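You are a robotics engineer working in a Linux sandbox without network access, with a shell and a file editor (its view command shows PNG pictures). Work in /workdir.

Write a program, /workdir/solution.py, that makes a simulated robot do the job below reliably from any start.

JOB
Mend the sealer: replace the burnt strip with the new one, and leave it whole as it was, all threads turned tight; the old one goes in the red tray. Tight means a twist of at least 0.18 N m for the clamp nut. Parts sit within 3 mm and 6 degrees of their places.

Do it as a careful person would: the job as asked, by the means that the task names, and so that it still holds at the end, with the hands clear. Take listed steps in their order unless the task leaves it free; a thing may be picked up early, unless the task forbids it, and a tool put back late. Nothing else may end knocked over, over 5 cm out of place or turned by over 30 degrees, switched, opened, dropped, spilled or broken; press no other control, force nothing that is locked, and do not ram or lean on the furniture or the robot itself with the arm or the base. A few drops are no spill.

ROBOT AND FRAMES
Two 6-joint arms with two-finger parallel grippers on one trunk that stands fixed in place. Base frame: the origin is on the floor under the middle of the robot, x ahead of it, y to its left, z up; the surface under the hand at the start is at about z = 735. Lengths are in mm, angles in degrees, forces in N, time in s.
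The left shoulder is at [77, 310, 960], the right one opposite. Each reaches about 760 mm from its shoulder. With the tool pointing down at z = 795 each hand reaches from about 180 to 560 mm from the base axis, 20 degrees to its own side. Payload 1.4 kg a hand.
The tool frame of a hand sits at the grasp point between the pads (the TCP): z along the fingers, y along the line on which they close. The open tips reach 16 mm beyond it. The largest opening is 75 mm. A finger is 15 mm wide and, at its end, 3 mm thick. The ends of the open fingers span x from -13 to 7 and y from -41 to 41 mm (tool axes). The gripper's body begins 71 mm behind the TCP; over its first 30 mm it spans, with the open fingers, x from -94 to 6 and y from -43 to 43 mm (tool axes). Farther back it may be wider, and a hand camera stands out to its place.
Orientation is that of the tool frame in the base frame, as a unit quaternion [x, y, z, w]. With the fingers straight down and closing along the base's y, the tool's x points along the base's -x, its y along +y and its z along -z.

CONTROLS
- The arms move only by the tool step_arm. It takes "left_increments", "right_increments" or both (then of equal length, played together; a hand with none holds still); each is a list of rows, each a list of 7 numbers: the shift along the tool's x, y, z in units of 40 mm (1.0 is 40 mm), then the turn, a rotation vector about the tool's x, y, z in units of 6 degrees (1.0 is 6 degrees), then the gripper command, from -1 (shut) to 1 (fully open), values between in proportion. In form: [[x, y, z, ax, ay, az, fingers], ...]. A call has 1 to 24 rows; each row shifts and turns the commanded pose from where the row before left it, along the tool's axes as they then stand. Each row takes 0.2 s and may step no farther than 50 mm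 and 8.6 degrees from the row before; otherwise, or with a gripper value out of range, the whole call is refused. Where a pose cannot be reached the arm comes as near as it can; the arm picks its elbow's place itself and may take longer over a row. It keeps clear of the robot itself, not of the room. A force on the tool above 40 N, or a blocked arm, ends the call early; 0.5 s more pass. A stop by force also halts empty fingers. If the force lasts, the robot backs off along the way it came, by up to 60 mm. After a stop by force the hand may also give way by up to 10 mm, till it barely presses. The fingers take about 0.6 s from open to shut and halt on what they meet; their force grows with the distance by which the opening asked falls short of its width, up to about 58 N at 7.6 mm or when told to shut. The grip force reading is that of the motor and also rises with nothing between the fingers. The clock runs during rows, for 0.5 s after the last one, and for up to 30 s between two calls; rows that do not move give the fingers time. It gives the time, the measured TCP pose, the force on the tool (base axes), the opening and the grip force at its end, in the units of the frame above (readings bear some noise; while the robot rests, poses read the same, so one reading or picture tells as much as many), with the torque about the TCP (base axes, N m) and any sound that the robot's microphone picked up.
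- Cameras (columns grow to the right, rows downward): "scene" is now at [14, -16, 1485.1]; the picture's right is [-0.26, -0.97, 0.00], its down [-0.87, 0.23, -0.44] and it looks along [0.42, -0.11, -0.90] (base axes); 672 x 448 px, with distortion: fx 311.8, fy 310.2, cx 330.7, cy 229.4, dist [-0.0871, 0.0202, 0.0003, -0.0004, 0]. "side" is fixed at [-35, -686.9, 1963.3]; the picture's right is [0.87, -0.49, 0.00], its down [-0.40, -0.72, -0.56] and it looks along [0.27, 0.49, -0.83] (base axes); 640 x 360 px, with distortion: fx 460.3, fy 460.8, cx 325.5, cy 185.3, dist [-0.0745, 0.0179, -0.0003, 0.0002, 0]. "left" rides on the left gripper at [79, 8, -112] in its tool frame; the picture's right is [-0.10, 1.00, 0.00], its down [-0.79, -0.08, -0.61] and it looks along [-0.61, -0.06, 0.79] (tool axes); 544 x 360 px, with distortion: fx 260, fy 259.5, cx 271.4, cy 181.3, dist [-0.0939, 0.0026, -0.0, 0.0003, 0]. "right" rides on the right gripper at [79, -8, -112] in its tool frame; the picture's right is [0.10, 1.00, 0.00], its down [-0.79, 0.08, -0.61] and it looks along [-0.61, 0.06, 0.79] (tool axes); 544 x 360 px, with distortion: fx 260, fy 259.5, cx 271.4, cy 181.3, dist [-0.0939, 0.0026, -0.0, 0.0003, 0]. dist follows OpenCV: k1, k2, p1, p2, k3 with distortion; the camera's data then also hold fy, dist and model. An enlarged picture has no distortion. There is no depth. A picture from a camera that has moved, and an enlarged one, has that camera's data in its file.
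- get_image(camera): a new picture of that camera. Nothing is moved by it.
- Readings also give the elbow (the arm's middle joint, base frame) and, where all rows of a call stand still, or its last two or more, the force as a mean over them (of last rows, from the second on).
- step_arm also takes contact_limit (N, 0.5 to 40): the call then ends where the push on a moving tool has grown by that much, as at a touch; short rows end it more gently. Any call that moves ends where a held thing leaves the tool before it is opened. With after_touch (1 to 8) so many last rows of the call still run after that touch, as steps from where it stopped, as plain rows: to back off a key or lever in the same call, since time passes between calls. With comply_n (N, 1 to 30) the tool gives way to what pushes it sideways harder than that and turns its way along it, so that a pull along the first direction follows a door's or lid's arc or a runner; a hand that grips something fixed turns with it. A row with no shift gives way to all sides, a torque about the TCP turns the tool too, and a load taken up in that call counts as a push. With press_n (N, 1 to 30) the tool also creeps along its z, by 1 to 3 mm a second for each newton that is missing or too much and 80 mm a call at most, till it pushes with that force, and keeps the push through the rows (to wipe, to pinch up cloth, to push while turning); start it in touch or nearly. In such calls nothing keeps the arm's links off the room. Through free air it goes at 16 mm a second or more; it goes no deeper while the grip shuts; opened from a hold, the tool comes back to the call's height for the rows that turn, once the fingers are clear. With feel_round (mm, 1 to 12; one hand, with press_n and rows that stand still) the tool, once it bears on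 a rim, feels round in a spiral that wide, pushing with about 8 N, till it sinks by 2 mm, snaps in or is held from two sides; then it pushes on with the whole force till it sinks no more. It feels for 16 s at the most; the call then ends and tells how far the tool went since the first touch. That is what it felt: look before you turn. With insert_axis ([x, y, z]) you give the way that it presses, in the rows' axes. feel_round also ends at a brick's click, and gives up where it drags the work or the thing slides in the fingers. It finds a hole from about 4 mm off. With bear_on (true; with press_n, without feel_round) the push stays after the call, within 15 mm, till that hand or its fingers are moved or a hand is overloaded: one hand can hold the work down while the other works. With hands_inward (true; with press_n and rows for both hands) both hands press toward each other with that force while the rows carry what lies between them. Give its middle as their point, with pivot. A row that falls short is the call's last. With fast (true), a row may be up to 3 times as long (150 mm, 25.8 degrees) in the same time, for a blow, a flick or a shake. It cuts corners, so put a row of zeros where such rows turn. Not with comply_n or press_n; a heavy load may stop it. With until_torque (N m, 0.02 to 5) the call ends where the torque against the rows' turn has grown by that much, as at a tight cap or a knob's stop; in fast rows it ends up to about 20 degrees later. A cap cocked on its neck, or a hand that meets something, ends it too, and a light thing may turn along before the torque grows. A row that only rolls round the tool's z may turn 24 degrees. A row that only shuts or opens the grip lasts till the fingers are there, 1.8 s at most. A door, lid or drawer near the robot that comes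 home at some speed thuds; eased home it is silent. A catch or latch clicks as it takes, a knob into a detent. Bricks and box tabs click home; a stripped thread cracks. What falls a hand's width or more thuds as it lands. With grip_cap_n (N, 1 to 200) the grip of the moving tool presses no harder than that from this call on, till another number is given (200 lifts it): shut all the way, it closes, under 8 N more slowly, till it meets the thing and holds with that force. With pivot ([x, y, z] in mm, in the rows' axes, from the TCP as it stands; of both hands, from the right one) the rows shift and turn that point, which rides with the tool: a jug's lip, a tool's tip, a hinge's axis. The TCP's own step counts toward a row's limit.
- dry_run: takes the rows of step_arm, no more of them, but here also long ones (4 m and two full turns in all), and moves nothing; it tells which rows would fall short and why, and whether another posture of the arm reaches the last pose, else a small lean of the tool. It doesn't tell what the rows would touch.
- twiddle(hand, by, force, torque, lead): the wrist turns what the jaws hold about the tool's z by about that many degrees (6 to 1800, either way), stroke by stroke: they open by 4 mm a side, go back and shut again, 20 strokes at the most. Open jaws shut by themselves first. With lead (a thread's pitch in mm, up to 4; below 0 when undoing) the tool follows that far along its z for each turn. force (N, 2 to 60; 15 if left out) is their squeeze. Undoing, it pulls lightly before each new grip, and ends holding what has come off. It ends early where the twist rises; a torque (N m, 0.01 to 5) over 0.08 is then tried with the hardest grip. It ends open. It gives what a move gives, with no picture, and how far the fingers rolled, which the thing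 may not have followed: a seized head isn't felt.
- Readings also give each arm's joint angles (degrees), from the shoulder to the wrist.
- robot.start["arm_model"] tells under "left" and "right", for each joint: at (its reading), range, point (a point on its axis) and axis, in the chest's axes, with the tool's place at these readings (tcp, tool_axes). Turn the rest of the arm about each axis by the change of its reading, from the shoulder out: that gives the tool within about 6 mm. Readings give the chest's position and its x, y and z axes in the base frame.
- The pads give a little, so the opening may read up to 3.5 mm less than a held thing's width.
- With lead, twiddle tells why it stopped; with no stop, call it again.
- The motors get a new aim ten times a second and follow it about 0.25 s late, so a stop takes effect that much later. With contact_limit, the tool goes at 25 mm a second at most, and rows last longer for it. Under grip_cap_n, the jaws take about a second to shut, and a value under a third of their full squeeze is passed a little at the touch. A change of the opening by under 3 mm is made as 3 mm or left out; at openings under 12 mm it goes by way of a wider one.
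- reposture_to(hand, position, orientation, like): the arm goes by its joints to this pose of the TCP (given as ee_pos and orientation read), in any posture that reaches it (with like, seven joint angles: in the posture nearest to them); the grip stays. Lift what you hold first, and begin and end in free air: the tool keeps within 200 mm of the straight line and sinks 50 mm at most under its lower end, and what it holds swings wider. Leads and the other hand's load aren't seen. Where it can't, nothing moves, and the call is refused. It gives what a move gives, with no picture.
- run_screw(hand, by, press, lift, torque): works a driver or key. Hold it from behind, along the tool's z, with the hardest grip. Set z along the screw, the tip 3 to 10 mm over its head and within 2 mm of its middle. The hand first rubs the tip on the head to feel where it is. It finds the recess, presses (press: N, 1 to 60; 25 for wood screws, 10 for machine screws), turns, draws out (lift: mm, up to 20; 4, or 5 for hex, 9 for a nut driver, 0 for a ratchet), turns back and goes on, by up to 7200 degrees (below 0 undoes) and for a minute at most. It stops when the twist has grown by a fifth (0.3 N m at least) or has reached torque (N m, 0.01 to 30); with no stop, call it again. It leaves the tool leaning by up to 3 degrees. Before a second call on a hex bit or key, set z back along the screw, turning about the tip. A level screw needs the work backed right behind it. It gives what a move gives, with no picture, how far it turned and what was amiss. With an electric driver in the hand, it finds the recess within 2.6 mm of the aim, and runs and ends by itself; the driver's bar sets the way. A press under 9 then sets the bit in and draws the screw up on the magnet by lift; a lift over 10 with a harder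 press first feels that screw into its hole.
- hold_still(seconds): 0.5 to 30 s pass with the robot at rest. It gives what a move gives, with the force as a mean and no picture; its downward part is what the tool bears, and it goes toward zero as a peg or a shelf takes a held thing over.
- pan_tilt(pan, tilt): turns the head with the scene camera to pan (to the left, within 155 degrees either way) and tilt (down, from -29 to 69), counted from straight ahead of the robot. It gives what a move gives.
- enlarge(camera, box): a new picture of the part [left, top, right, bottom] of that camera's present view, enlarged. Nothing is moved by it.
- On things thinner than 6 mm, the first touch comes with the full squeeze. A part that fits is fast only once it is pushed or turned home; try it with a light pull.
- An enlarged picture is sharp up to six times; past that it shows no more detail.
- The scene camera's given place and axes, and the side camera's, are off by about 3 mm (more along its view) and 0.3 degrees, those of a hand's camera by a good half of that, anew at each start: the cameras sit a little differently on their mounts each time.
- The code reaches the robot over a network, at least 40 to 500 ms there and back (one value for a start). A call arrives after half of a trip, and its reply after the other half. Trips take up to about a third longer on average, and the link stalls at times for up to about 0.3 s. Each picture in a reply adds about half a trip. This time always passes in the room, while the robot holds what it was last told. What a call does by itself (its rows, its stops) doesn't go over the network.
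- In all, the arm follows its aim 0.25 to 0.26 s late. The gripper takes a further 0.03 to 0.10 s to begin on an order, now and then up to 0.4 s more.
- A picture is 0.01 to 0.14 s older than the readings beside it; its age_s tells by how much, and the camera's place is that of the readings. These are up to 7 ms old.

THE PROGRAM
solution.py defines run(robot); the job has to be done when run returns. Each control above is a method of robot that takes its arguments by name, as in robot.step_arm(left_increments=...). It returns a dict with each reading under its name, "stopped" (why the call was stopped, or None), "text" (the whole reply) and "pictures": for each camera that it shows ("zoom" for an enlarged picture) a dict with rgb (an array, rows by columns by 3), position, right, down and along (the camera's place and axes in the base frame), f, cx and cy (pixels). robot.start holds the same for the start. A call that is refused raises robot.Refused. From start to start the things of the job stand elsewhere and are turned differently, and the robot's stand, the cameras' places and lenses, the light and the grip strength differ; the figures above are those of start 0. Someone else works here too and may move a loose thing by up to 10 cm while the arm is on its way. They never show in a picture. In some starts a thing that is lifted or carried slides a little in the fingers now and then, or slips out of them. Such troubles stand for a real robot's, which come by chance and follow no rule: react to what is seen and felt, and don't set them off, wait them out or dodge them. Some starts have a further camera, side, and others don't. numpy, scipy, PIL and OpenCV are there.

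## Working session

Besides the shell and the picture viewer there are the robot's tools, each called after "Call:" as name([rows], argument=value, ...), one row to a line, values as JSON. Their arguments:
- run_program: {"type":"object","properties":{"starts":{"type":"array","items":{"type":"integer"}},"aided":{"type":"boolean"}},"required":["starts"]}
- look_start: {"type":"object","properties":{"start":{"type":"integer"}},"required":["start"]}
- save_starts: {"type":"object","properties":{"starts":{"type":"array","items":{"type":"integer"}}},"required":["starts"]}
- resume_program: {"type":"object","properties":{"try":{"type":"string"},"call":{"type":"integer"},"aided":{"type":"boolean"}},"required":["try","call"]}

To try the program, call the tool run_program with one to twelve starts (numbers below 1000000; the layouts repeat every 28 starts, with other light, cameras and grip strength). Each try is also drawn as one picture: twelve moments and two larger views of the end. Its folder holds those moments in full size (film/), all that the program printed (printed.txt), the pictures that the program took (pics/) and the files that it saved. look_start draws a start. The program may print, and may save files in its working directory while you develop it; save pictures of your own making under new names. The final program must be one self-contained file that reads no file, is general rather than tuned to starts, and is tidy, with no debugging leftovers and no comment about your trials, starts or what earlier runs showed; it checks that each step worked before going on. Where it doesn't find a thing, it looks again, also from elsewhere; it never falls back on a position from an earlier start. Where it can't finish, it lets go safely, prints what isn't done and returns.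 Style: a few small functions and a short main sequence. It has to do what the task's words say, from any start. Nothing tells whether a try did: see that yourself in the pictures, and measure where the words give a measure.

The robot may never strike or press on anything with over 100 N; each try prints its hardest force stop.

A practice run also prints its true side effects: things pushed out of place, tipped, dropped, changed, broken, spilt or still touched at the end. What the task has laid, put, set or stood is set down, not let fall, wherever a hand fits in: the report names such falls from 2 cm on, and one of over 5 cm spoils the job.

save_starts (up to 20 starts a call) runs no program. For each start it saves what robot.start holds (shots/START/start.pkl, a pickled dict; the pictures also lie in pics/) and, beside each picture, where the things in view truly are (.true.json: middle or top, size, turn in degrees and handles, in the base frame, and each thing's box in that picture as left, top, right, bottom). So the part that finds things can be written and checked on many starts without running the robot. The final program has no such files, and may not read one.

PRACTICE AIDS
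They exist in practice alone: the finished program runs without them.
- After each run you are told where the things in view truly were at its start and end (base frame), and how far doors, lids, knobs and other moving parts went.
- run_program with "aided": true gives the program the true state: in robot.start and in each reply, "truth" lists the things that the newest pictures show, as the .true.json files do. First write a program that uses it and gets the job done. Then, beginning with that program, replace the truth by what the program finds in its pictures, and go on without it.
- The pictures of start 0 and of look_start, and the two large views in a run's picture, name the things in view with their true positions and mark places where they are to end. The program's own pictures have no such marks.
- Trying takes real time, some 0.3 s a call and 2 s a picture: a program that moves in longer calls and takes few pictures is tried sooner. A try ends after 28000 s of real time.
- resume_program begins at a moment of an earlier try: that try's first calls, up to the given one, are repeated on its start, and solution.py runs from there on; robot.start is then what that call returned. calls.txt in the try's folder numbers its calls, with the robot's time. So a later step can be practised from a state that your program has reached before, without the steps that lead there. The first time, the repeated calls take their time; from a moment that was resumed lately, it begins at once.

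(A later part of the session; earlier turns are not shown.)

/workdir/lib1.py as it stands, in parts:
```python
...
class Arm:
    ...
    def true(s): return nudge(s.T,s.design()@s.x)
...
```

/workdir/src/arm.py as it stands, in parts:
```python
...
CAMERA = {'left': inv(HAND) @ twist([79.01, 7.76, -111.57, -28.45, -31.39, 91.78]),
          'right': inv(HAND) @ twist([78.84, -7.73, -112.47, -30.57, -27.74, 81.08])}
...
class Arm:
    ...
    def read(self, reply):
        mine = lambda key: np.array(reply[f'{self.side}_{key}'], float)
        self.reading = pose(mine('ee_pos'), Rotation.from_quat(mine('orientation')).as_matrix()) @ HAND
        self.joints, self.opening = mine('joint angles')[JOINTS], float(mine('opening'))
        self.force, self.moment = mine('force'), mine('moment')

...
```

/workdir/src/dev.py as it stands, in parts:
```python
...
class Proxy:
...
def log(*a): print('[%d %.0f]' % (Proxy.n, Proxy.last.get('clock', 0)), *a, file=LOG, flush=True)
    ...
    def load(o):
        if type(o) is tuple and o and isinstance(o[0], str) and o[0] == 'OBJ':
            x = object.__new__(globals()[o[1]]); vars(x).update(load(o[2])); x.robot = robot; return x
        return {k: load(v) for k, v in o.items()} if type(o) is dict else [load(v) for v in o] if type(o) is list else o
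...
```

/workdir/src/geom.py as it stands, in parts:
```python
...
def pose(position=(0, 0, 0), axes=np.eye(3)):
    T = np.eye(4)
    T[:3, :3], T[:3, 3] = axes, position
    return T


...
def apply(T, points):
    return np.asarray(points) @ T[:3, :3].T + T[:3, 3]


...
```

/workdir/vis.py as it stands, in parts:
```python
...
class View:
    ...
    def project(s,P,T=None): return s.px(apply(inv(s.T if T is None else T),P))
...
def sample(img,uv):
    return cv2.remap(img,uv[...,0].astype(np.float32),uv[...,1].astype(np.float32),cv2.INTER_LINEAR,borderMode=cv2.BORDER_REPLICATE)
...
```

```bash
cd /workdir; for s in 0 1 6; do cat runs/016_start$s/log.txt | cut -c1-200; done
```

```text
[2 3] look [-1.71  2.89  7.2   0.81 -2.86  0.33] 244 tip [ -35.26 -117.49  116.23]
[4 5] look [-2.43 -1.14 -3.8  -0.29 -0.   -0.08] 152 tip [  -2.84 -122.17   53.13]
[6 6] 0 motor [ 0. -0.  0. -0. -0. -0.] link-motor [ 0.03 -0.19  0.32 -0.3   0.03  0.12] tip [-0.34  0.13 -0.09  0.04 -0.14 -0.09]
[8 7] 0.5 motor [ 0.05  0.71 -0.72  0.23  0.02  0.04] link-motor [ 0.01 -0.14  0.21 -0.21  0.07  0.13] tip [-0.03 -0.05  0.11  0.01 -0.14 -0.14]
[10 9] 1 motor [ 0.37  1.35 -0.94  0.32  0.42  0.78] link-motor [-0.29 -0.13  0.16 -0.19 -0.15 -0.01] tip [ 0.64 -1.44  0.26  0.18 -0.12 -0.23]
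[12 10] 1.5 motor [ 0.77  2.08 -1.4   0.79  0.83  1.37] link-motor [-0.2  -0.1   0.15 -0.19  0.02  0.09] tip [ 0.57 -1.3   0.06  0.04 -0.12 -0.3 ]
[14 11] 2 motor [ 1.08  2.52 -1.87  1.33  1.32  1.87] link-motor [-0.21 -0.15  0.21 -0.28 -0.01  0.14] tip [ 0.64 -1.2   0.18  0.11 -0.18 -0.33]
[16 12] 1.6 motor [ 0.99  2.55 -1.91  1.34  1.3   1.89] link-motor [-0.1  -0.2   0.28 -0.34  0.02  0.12] tip [ 0.4  -0.61  0.19  0.08 -0.23 -0.23]
[18 14] 1.3 motor [ 0.75  2.51 -1.9   1.32  0.84  1.32] link-motor [ 0.06 -0.2   0.36 -0.41  0.03  0.14] tip [-0.11  0.41 -0.15  0.07 -0.22 -0.08]
[20 15] 1 motor [ 0.67  2.51 -1.92  1.01  0.77  1.01] link-motor [ 0.1  -0.17  0.31 -0.35  0.11  0.09] tip [-0.15  0.42 -0.17 -0.02 -0.21 -0.01]
[22 16] 0.7 motor [ 0.5   2.42 -1.65  0.4   0.5   1.02] link-motor [ 0.05 -0.07  0.09 -0.09  0.09  0.12] tip [-0.12  0.17  0.07 -0.03 -0.06 -0.08]
[24 17] 0.4 motor [ 0.34  2.38 -1.77  0.61  0.39  0.39] link-motor [ 0.07 -0.13  0.32 -0.42  0.1   0.15] tip [ 0.09  0.32 -0.39  0.01 -0.22 -0.1 ]
[26 19] 0 motor [ 0.02  1.79 -1.15 -0.16 -0.03 -0.37] link-motor [ 0.05 -0.19  0.31 -0.29  0.09  0.1 ] tip [-0.25  0.07 -0.03 -0.01 -0.17 -0.07]
[28 20] -0.5 motor [-0.37  1.   -0.27 -1.   -0.65 -0.81] link-motor [ 0.07 -0.15  0.19 -0.2   0.1   0.05] tip [-0.05  0.22  0.21 -0.03 -0.17 -0.01]
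[30 21] -1 motor [-0.74  0.55 -0.15 -1.19 -0.83 -1.54] link-motor [ 0.04 -0.14  0.26 -0.27  0.04  0.06] tip [-0.14  0.15 -0.1   0.02 -0.15 -0.03]
[32 22] -0.6 motor [-0.67  0.58 -0.14 -1.23 -0.92 -1.45] link-motor [-0.01 -0.14  0.23 -0.21  0.13  0.02] tip [-0.06 -0.5  -0.03 -0.08 -0.15 -0.06]
[34 24] -0.3 motor [-0.57  0.55 -0.09 -1.28 -0.86 -1.1 ] link-motor [-0.14 -0.14  0.24 -0.23  0.08  0.07] tip [ 0.18 -1.15 -0.07 -0.02 -0.13 -0.23]
[36 25] 0 motor [-0.45  0.56 -0.25 -0.82 -0.64 -0.62] link-motor [-0.25 -0.1   0.18 -0.17 -0.06  0.05] tip [ 0.33 -1.54 -0.06  0.09 -0.06 -0.29]
[38 26] 0.3 motor [-0.1   0.72 -0.44 -0.4  -0.27 -0.09] link-motor [-0.26 -0.15  0.26 -0.31 -0.1   0.07] tip [ 0.5  -1.36 -0.05  0.16 -0.14 -0.3 ]
[40 28] 0.6 motor [-0.12  1.04 -0.69 -0.21 -0.37 -0.08] link-motor [-0.24 -0.16  0.31 -0.37 -0.    0.07] tip [ 0.57 -1.52 -0.16  0.08 -0.2  -0.3 ]
[42 29] 1 motor [ 0.38  1.46 -1.02  0.18  0.3   0.7 ] link-motor [-0.21 -0.09  0.15 -0.18 -0.06  0.03] tip [ 0.46 -1.2   0.02  0.09 -0.09 -0.22]
[2 4] look [ 0.71 -6.29 -1.56 -0.26  2.28  0.59] 218 tip [ -31.41 -127.32  106.84]
[4 5] look [-0.12  0.34  0.61 -0.04 -0.04  0.1 ] 157 tip [  -0.27 -119.54   56.01]
[6 7] 0 motor [ 0. -0.  0. -0.  0. -0.] link-motor [ 0.   -0.04  0.04 -0.01 -0.14 -0.1 ] tip [-0.36  0.24  0.06  0.08  0.05  0.14]
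[8 8] 0.5 motor [ 0.23  0.49  0.22 -0.07  0.11  0.03] link-motor [-0.22  0.06 -0.08  0.08 -0.19 -0.11] tip [ 0.62 -0.85 -0.1   0.07  0.13 -0.04]
[10 10] 1 motor [0.52 1.08 0.04 0.49 0.7  0.51] link-motor [-0.19 -0.04  0.05 -0.   -0.08 -0.1 ] tip [ 0.52 -1.07  0.07  0.03  0.02 -0.07]
[12 11] 1.5 motor [ 0.82  1.53 -0.19  0.78  0.98  1.16] link-motor [-0.22  0.02 -0.08  0.11 -0.07 -0.13] tip [ 0.86 -1.18  0.21 -0.01  0.04 -0.07]
[14 13] 2 motor [ 1.18  2.26 -0.79  1.5   1.65  1.8 ] link-motor [-0.29 -0.05  0.05 -0.06 -0.14 -0.06] tip [ 1.   -1.29  0.14  0.13  0.01 -0.18]
[16 14] 1.6 motor [ 1.12  2.28 -0.89  1.58  1.63  1.75] link-motor [-0.2  -0.   -0.02 -0.   -0.08  0.02] tip [ 0.74 -0.87  0.08  0.08  0.04 -0.19]
[18 16] 1.3 motor [ 0.85  2.22 -0.8   0.98  1.19  1.41] link-motor [ 0.01 -0.02  0.06 -0.03 -0.05 -0.07] tip [-0.28  0.06 -0.13  0.02  0.02  0.09]
[20 17] 1 motor [ 0.7   2.18 -0.63  0.68  0.9   1.05] link-motor [ 0.04  0.03  0.02  0.   -0.05 -0.06] tip [-0.4   0.26 -0.32 -0.01  0.06  0.12]
[22 18] 0.7 motor [ 0.55  1.81 -0.06  0.11  0.79  0.67] link-motor [ 0.03 -0.01  0.11 -0.08 -0.11 -0.12] tip [-0.46  0.21 -0.38  0.04  0.05  0.18]
[24 20] 0.4 motor [ 0.45  1.72 -0.12  0.16  0.78  0.56] link-motor [ 0.04  0.01  0.11 -0.08 -0.09 -0.05] tip [-0.54  0.24 -0.52  0.03  0.07  0.12]
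[26 21] 0 motor [ 0.04  1.12  0.22 -0.33  0.13  0.24] link-motor [ 0.09  0.18 -0.21  0.23  0.03 -0.04] tip [-0.4   0.39 -0.38 -0.15  0.14  0.12]
[28 23] -0.5 motor [-0.14  0.63  0.63 -0.76 -0.17 -0.66] link-motor [ 0.11  0.2  -0.15  0.13 -0.01 -0.06] tip [-0.44  0.63 -0.69 -0.11  0.13  0.17]
[30 24] -1 motor [-0.58 -0.09  1.39 -1.67 -0.87 -1.41] link-motor [ 0.09  0.04  0.04  0.02 -0.05 -0.01] tip [-0.83  0.41 -0.55 -0.03  0.12  0.12]
[32 26] -0.6 motor [-0.44 -0.04  1.39 -1.36 -0.83 -1.39] link-motor [-0.03 -0.    0.03  0.02 -0.01 -0.  ] tip [-0.13 -0.32 -0.17 -0.03  0.05 -0.03]
[34 27] -0.3 motor [-0.31 -0.14  1.52 -1.24 -0.67 -1.14] link-motor [-0.17  0.1  -0.11  0.12 -0.17 -0.07] tip [ 0.39 -0.6  -0.19  0.05  0.17 -0.04]
[36 29] 0 motor [-0.19 -0.14  1.54 -1.19 -0.36 -0.82] link-motor [-0.18  0.12 -0.2   0.22  0.   -0.12] tip [ 0.82 -1.08  0.03 -0.11  0.08 -0.07]
[38 30] 0.3 motor [-0.21  0.08  1.16 -0.82 -0.42 -0.72] link-motor [-0.18  0.12 -0.19  0.17 -0.   -0.06] tip [ 0.91 -0.97 -0.01 -0.08  0.07 -0.12]
[40 32] 0.6 motor [ 0.06  0.43  0.74 -0.43 -0.03 -0.38] link-motor [-0.22 -0.03  0.07 -0.04 -0.08 -0.06] tip [ 0.64 -1.2  -0.12  0.05  0.03 -0.14]
[42 33] 1 motor [ 0.47  0.9   0.41 -0.08  0.64  0.31] link-motor [-0.25 -0.   -0.02  0.06 -0.23 -0.11] tip [ 0.56 -0.98  0.07  0.12  0.12 -0.06]
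[2 2] look [ 1.09  0.2   5.06 -2.65 -3.23  4.16] 241 tip [ -32.73 -118.99  114.02]
[4 4] look [-2.65 -0.63 -3.1  -0.57  0.15 -0.29] 151 tip [  -1.97 -120.62   52.52]
[6 5] 0 motor [-0. -0.  0. -0.  0.  0.] link-motor [ 0.26 -0.22  0.25 -0.18  0.53  0.48] tip [-0.5   0.57  0.38 -0.38 -0.1  -0.33]
[8 7] 0.5 motor [ 0.03  0.74 -0.87  0.35  0.04  0.  ] link-motor [ 0.2  -0.2   0.22 -0.18  0.44  0.43] tip [-0.34  0.41  0.39 -0.31 -0.11 -0.31]
[10 8] 1 motor [ 0.27  1.45 -1.42  0.78  0.37  0.54] link-motor [-0.03 -0.23  0.28 -0.24  0.33  0.35] tip [-0.02 -1.08  0.37 -0.22 -0.14 -0.45]
[12 10] 1.5 motor [ 0.38  2.06 -1.9   1.26  0.58  1.17] link-motor [-0.01 -0.18  0.15 -0.16  0.44  0.35] tip [ 0.27 -1.24  0.54 -0.32 -0.16 -0.46]
[14 11] 2 motor [ 0.92  2.49 -2.11  1.54  1.31  1.86] link-motor [ 0.02 -0.18  0.19 -0.18  0.45  0.44] tip [ 0.07 -1.01  0.37 -0.31 -0.12 -0.52]
[16 12] 1.6 motor [ 0.87  2.44 -2.05  1.42  1.28  1.82] link-motor [ 0.07 -0.15  0.13 -0.12  0.46  0.49] tip [-0.03 -0.58  0.37 -0.32 -0.07 -0.51]
[18 14] 1.3 motor [ 0.67  2.43 -2.03  1.41  0.84  1.42] link-motor [ 0.24 -0.11  0.08 -0.06  0.49  0.42] tip [-0.22  0.56  0.36 -0.36 -0.06 -0.28]
[20 15] 1 motor [ 0.64  2.36 -1.95  1.16  0.92  1.41] link-motor [ 0.26 -0.07  0.09 -0.11  0.4   0.42] tip [-0.23  0.98  0.04 -0.27 -0.04 -0.25]
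[22 17] 0.7 motor [ 0.45  2.46 -2.06  1.18  0.47  0.91] link-motor [ 0.3  -0.17  0.2  -0.21  0.54  0.43] tip [-0.23  0.83  0.25 -0.4  -0.14 -0.25]
[24 18] 0.4 motor [ 0.35  2.15 -1.53  0.65  0.44  0.45] link-motor [ 0.24 -0.24  0.38 -0.33  0.41  0.46] tip [-0.51  0.74  0.01 -0.27 -0.14 -0.3 ]
[26 20] 0 motor [-0.02  1.61 -0.99 -0.01 -0.15 -0.07] link-motor [ 0.25 -0.19  0.26 -0.23  0.5   0.43] tip [-0.36  0.6   0.15 -0.36 -0.12 -0.28]
[28 21] -0.5 motor [-0.41  0.99 -0.54 -0.5  -0.65 -0.72] link-motor [ 0.21 -0.19  0.32 -0.28  0.47  0.46] tip [-0.42  0.35 -0.1  -0.32 -0.1  -0.35]
[30 22] -1 motor [-0.56  0.56 -0.24 -1.02 -0.73 -1.2 ] link-motor [ 0.25 -0.18  0.22 -0.15  0.44  0.45] tip [-0.58  0.76  0.19 -0.31 -0.05 -0.29]
[32 24] -0.6 motor [-0.51  0.56 -0.22 -0.44 -0.85 -1.16] link-motor [ 0.18 -0.15  0.08 -0.15  0.42  0.4 ] tip [ 0.26  0.31  0.68 -0.29 -0.17 -0.31]
[34 25] -0.3 motor [-0.46  0.64 -0.8  -0.08 -0.81 -0.84] link-motor [ 0.14 -0.26  0.33 -0.25  0.42  0.34] tip [-0.4  -0.13  0.34 -0.3  -0.15 -0.29]
[36 27] 0 motor [-0.3   0.56 -0.66 -0.24 -0.43 -0.61] link-motor [ 0.03 -0.19  0.16 -0.07  0.51  0.46] tip [-0.21 -1.08  0.53 -0.37 -0.06 -0.53]
[38 28] 0.3 motor [-0.2   0.6  -0.72  0.08 -0.22 -0.43] link-motor [-0.03 -0.19  0.19 -0.17  0.4   0.46] tip [ 0.06 -1.14  0.46 -0.26 -0.11 -0.56]
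[40 30] 0.6 motor [-0.13  1.24 -1.54  0.8  -0.06 -0.03] link-motor [ 0.01 -0.24  0.28 -0.24  0.45  0.48] tip [-0.04 -1.03  0.44 -0.3  -0.15 -0.56]
[42 31] 1 motor [ 0.18  1.69 -2.04  1.31  0.28  0.59] link-motor [-0.01 -0.3   0.38 -0.34  0.41  0.46] tip [-0.04 -1.07  0.47 -0.26 -0.2  -0.55]
```

```bash
cd /workdir
cat > t6.py <<'EOF'
import os;os.chdir('tmp')
for f in('geom','dev','arm','oldvis'):exec(open(f'../src/{f}.py').read())
K=pickle.load(open('../runs/015_start0/keep.pkl','rb'));S=pose([445,-50,804])
print([(k[0],k[1],k[2]['rgb'].shape[:2],round(k[2]['f'])) for k in K])
def ortho(k,z,x0,x1,y0,y1,s=10):
    v=View(k[2]);T=k[3]@CAMERA[k[1]]
    X,Y=np.meshgrid(np.arange(x0,x1,1/s),np.arange(y0,y1,1/s),indexing='ij');P=apply(S,np.stack([X,Y,X*0+z],-1))
    im=sample(v.rgb,v.project(P,T))[...,::-1].astype(np.uint8).copy()
    for x in range(x0,x1,2):cv2.line(im,(0,(x-x0)*s),(12 if x%10==0 else 5,(x-x0)*s),(255,255,0) if x else (0,0,255))
    for y in range(y0,y1,2):cv2.line(im,((y-y0)*s,0),((y-y0)*s,12 if y%10==0 else 5),(255,255,0))
    cv2.putText(im,f'{k[0]} z{z} y0={y0}',(20,30),0,.5,(0,255,255));return im
D={k[0]:k for k in K}
ims=[ortho(D[302],10,-16,16,-110,-60),ortho(D[305],10,-16,16,-110,-60),ortho(D[311],10,-16,16,60,110),
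ortho(D[283],4,-16,16,-144,-94),ortho(D[283],27,-16,16,-144,-94),ortho(D[308],27,-16,16,-144,-94),
ortho(D[256],15,-16,16,94,144),ortho(D[256],27,-16,16,94,144),ortho(D[249],27,-16,16,94,144),
ortho(D[287],38,-16,16,-144,-94),ortho(D[261],27,-16,16,94,144),ortho(D[261],4,-16,16,94,144)]
cv2.imwrite('a.png',np.vstack([np.hstack(ims[i:i+3]) for i in range(0,12,3)]))
EOF
python3 t6.py
```

```text
[(138, 'left', (360, 544), 260), (140, 'left', (360, 544), 260), (142, 'left', (360, 544), 260), (149, 'left', (360, 544), 260), (153, 'left', (360, 544), 260), (179, 'left', (360, 544), 260), (204, 'left', (360, 544), 260), (230, 'left', (360, 544), 260), (232, 'left', (360, 544), 260), (233, 'left', (358, 544), 964), (236, 'left', (360, 544), 260), (237, 'left', (358, 544), 726), (245, 'left', (358, 544), 460), (248, 'left', (360, 544), 260), (249, 'left', (358, 544), 674), (251, 'left', (360, 544), 260), (255, 'left', (360, 544), 260), (256, 'left', (358, 544), 964), (258, 'left', (358, 544), 964), (260, 'left', (360, 544), 260), (261, 'left', (358, 544), 579), (269, 'left', (358, 544), 460), (273, 'right', (360, 544), 260), (275, 'right', (360, 544), 260), (276, 'right', (358, 544), 710), (280, 'right', (360, 544), 260), (282, 'right', (360, 544), 260), (283, 'right', (358, 544), 710), (286, 'right', (360, 544), 260), (287, 'right', (358, 544), 710), (295, 'right', (358, 544), 460), (298, 'right', (360, 544), 260), (299, 'right', (358, 544), 460), (301, 'right', (360, 544), 260), (302, 'right', (358, 544), 460), (304, 'right', (360, 544), 260), (305, 'right', (358, 544), 460), (307, 'right', (360, 544), 260), (308, 'right', (358, 544), 460), (310, 'right', (360, 544), 260), (311, 'right', (358, 544), 460), (313, 'scene', (448, 672), 312)]
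```

View /workdir/tmp/a.png

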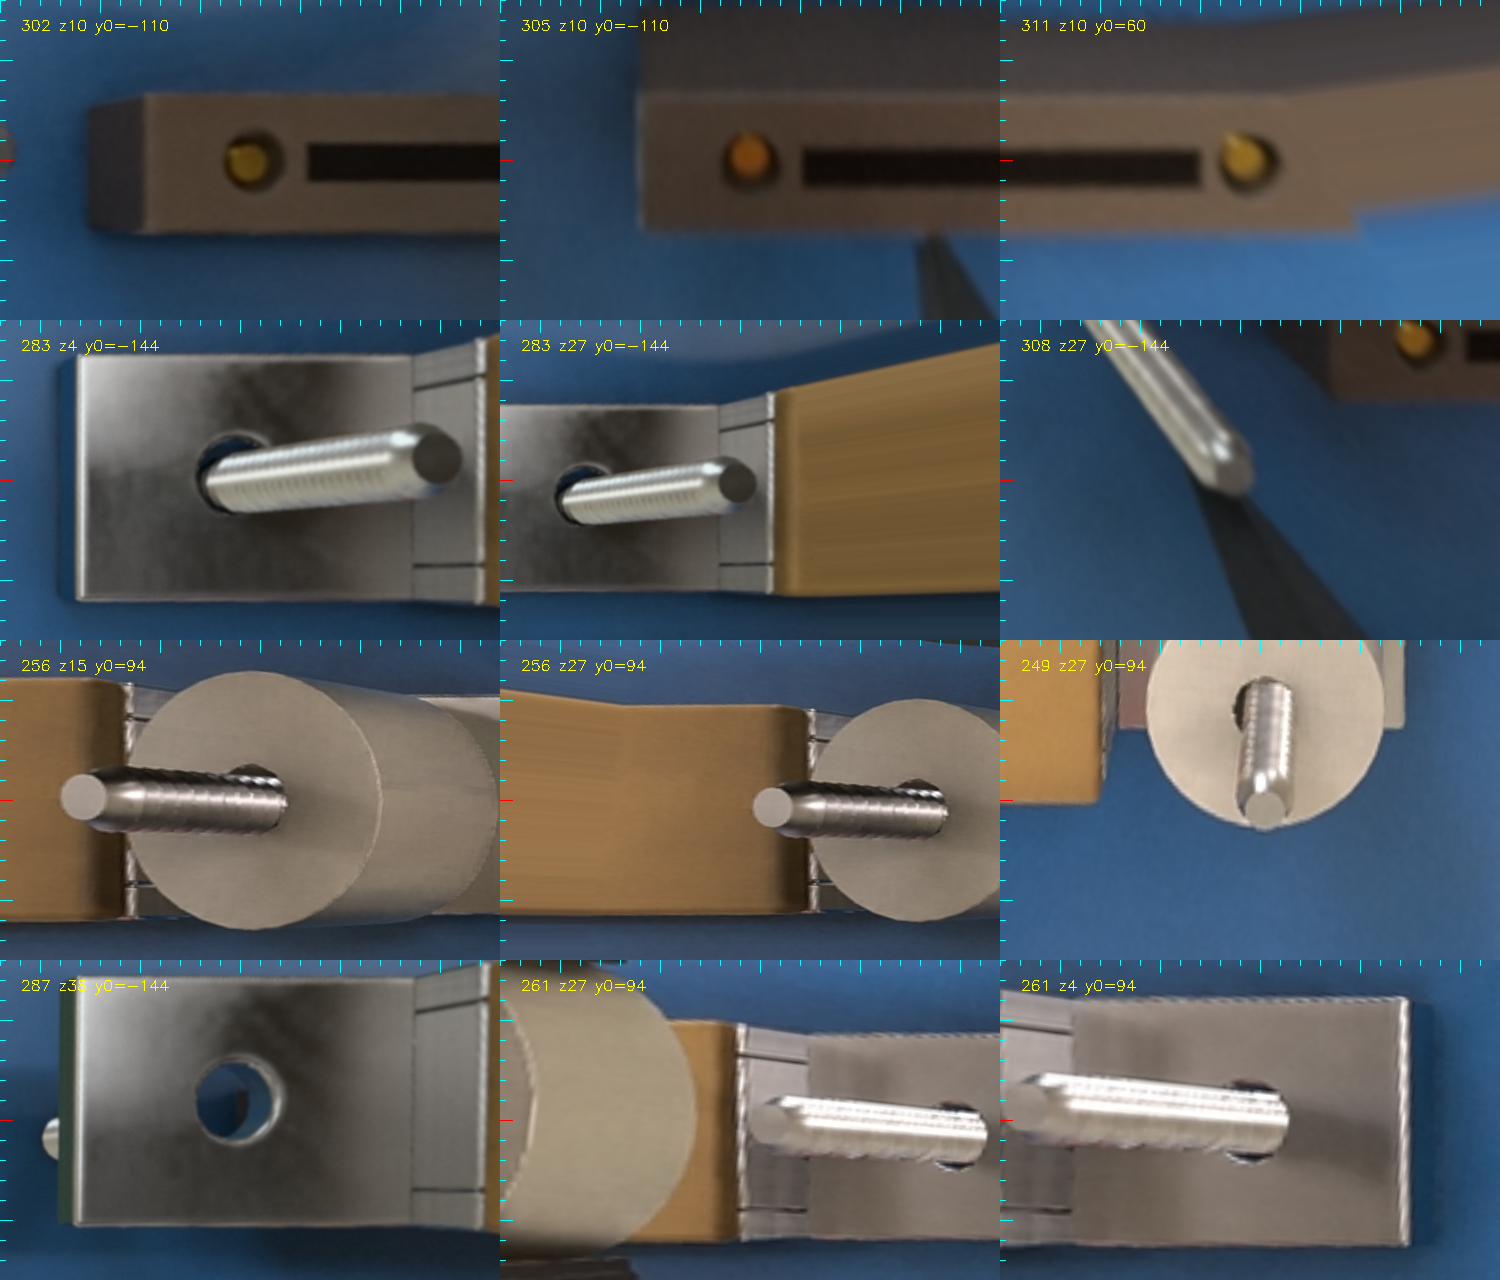

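```bash
cd /workdir
cat > t7.py <<'EOF'
import os,glob;os.chdir('tmp')
for f in('geom','dev','arm','oldvis'):exec(open(f'../src/{f}.py').read())
def col(v,S,x0,x1,y0,y1,z,T=None,pct=None):
    X,Y=np.meshgrid(np.linspace(x0,x1,20),np.linspace(y0,y1,20));L=np.log(sample(v.rgb,v.project(apply(S,np.stack([X,Y,X*0+z],-1)),T))+8).reshape(-1,3)
    if pct: L=L[np.argsort(pct*L.sum(1))[-60:]]
    r,g,b=L.T;return np.median([r-g,b-g,(r+g+b)/3],axis=1)
for n in range(0,28,2):
    st=pickle.load(open(f'../shots/{n}/start.pkl','rb'));tr=json.load(open(f'../shots/{n}/pics/000_scene.true.json'))['things']
    c=[t for t in tr if t['name']=='strip cover']
    if not c:continue
    S=pose([*c[0]['centre'][:2],804]);v=View(st['pictures']['scene']);m=col(v,S,-200,-50,-170,270,-58)
    print(n,'mat',m,'strip',col(v,S,-142,-128,-350,-190,-40,pct=1)-m,'tan',col(v,S,-5,5,-90,90,14)-m,'tray',col(v,S,-120,50,310,350,-54)-m,'blue',col(v,S,20,45,-140,140,0)-m,'nut',col(v,S,-12,12,108,132,25,pct=-1)-m,'wood',col(v,S,-50,50,440,470,-68)-m)
K=pickle.load(open('../runs/015_start0/keep.pkl','rb'));S=pose([445,-50,804]);D={k[0]:k for k in K}
k=D[313];v=View(k[2]);m=col(v,S,-200,-50,-170,270,-58);print('scene',m,'collar',col(v,S,-60,-42,189,207,-47,pct=1)-m,'nut',col(v,S,-124,-104,190,210,-43,pct=-1)-m,'burnt',col(v,S,-7,7,-90,90,10)-m)
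k=D[269];v=View(k[2]);T=k[3]@CAMERA[k[1]];m=col(v,S,-90,-70,150,250,-58,T);print(m,'collar top',col(v,S,-60,-42,189,207,-47,T)-m,'side',col(v,S,-64,-63,193,203,-53,T)-m,'nut',col(v,S,-114,-104,190,210,-43,T)-m)
k=D[298];v=View(k[2]);T=k[3]@CAMERA[k[1]];m=col(v,S,-90,-60,-100,100,-58,T);print(m,'burnt',col(v,S,3,6,-90,0,10,T)-m,'tan',col(v,S,-115,-105,-60,50,-44,T)-m)
EOF
python3 t7.py
```

```text
0 mat [-0.15 -0.19  4.42] strip [0.2  0.1  0.83] tan [ 0.41 -0.29  0.38] tray [ 1.17  0.03 -0.2 ] blue [-0.21  0.49  0.04] nut [ 0.18  0.18 -0.82] wood [ 0.34 -0.15  0.55]
2 mat [-0.1  -0.24  4.85] strip [0.1  0.17 0.67] tan [ 0.36 -0.26  0.3 ] tray [ 1.16  0.05 -0.26] blue [-0.2   0.43  0.04] nut [ 0.17  0.16 -0.92] wood [ 0.27 -0.09  0.45]
4 mat [-0.15 -0.21  4.72] strip [0.17 0.13 0.74] tan [ 0.4  -0.28  0.35] tray [ 1.14  0.05 -0.17] blue [-0.35  0.51  0.05] nut [ 0.15  0.21 -0.83] wood [ 0.33 -0.12  0.5 ]
6 mat [-0.09 -0.26  4.34] strip [0.16 0.15 1.02] tan [ 0.41 -0.27  0.44] tray [ 1.15  0.04 -0.21] blue [-0.26  0.5   0.1 ] nut [ 0.18  0.17 -0.47] wood [ 0.34 -0.15  0.48]
8 mat [-0.11 -0.21  4.37] strip [0.2  0.1  0.85] tan [ 0.41 -0.3   0.49] tray [ 0.22  0.15 -0.27] blue [-0.2   0.49  0.14] nut [ 0.2   0.17 -0.49] wood [ 0.34 -0.15  0.68]
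10 mat [-0.1  -0.27  4.57] strip [0.16 0.13 0.79] tan [ 0.4  -0.29  0.4 ] tray [ 1.15  0.05 -0.18] blue [-0.29  0.53  0.07] nut [ 0.2   0.15 -0.54] wood [ 0.33 -0.14  0.56]
12 mat [-0.09 -0.23  4.22] strip [0.2  0.1  0.94] tan [ 0.45 -0.37  0.74] tray [ 1.1   0.04 -0.11] blue [-0.21  0.49  0.17] nut [ 0.21  0.12 -0.33] wood [ 0.35 -0.16  0.66]
14 mat [-0.09 -0.25  4.47] strip [0.18 0.12 0.84] tan [ 0.42 -0.32  0.31] tray [ 1.13  0.05 -0.12] blue [-0.35  0.53  0.01] nut [ 0.21  0.13 -0.65] wood [ 0.34 -0.15  0.6 ]
16 mat [-0.14 -0.25  4.14] strip [0.16 0.17 1.08] tan [ 0.41 -0.26  0.53] tray [ 0.22  0.17 -0.27] blue [-0.27  0.5   0.13] nut [ 0.13  0.19 -0.43] wood [ 0.36 -0.15  0.61]
18 mat [-0.11 -0.2   4.7 ] strip [0.15 0.14 0.74] tan [ 0.4 -0.3  0.3] tray [ 1.13  0.06 -0.17] blue [-0.34  0.51  0.03] nut [ 0.21  0.14 -0.9 ] wood [ 0.31 -0.12  0.51]
20 mat [-0.15 -0.24  4.48] strip [0.19 0.13 0.86] tan [ 0.4  -0.29  0.37] tray [ 1.18  0.04 -0.18] blue [-0.37  0.54  0.04] nut [ 0.18  0.14 -0.68] wood [ 0.34 -0.15  0.55]
22 mat [-0.13 -0.22  4.26] strip [0.2  0.11 0.94] tan [ 0.42 -0.29  0.52] tray [ 0.21  0.16 -0.34] blue [-0.14  0.43  0.13] nut [ 0.19  0.17 -0.6 ] wood [ 0.35 -0.15  0.56]
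24 mat [-0.11 -0.28  4.56] strip [0.19 0.12 0.75] tan [ 0.4  -0.31  0.33] tray [ 1.13  0.04 -0.19] blue [-0.35  0.54  0.01] nut [ 0.2   0.14 -0.83] wood [ 0.34 -0.14  0.58]
26 mat [-0.14 -0.28  4.71] strip [0.14 0.14 0.73] tan [ 0.39 -0.28  0.33] tray [ 1.17  0.04 -0.25] blue [-0.37  0.54  0.02] nut [ 0.18  0.16 -0.66] wood [ 0.32 -0.13  0.47]
scene [-0.14 -0.19  4.39] collar [0.2  0.1  0.83] nut [ 0.12  0.08 -0.77] burnt [ 0.3   0.1  -0.18]
[-0.13 -0.19  4.47] collar top [0.23 0.06 0.6 ] side [ 0.16  0.03 -0.21] nut [ 0.18  0.17 -0.35]
[-0.19 -0.16  4.33] burnt [ 0.34  0.   -0.12] tan [ 0.41 -0.29  0.46]
```

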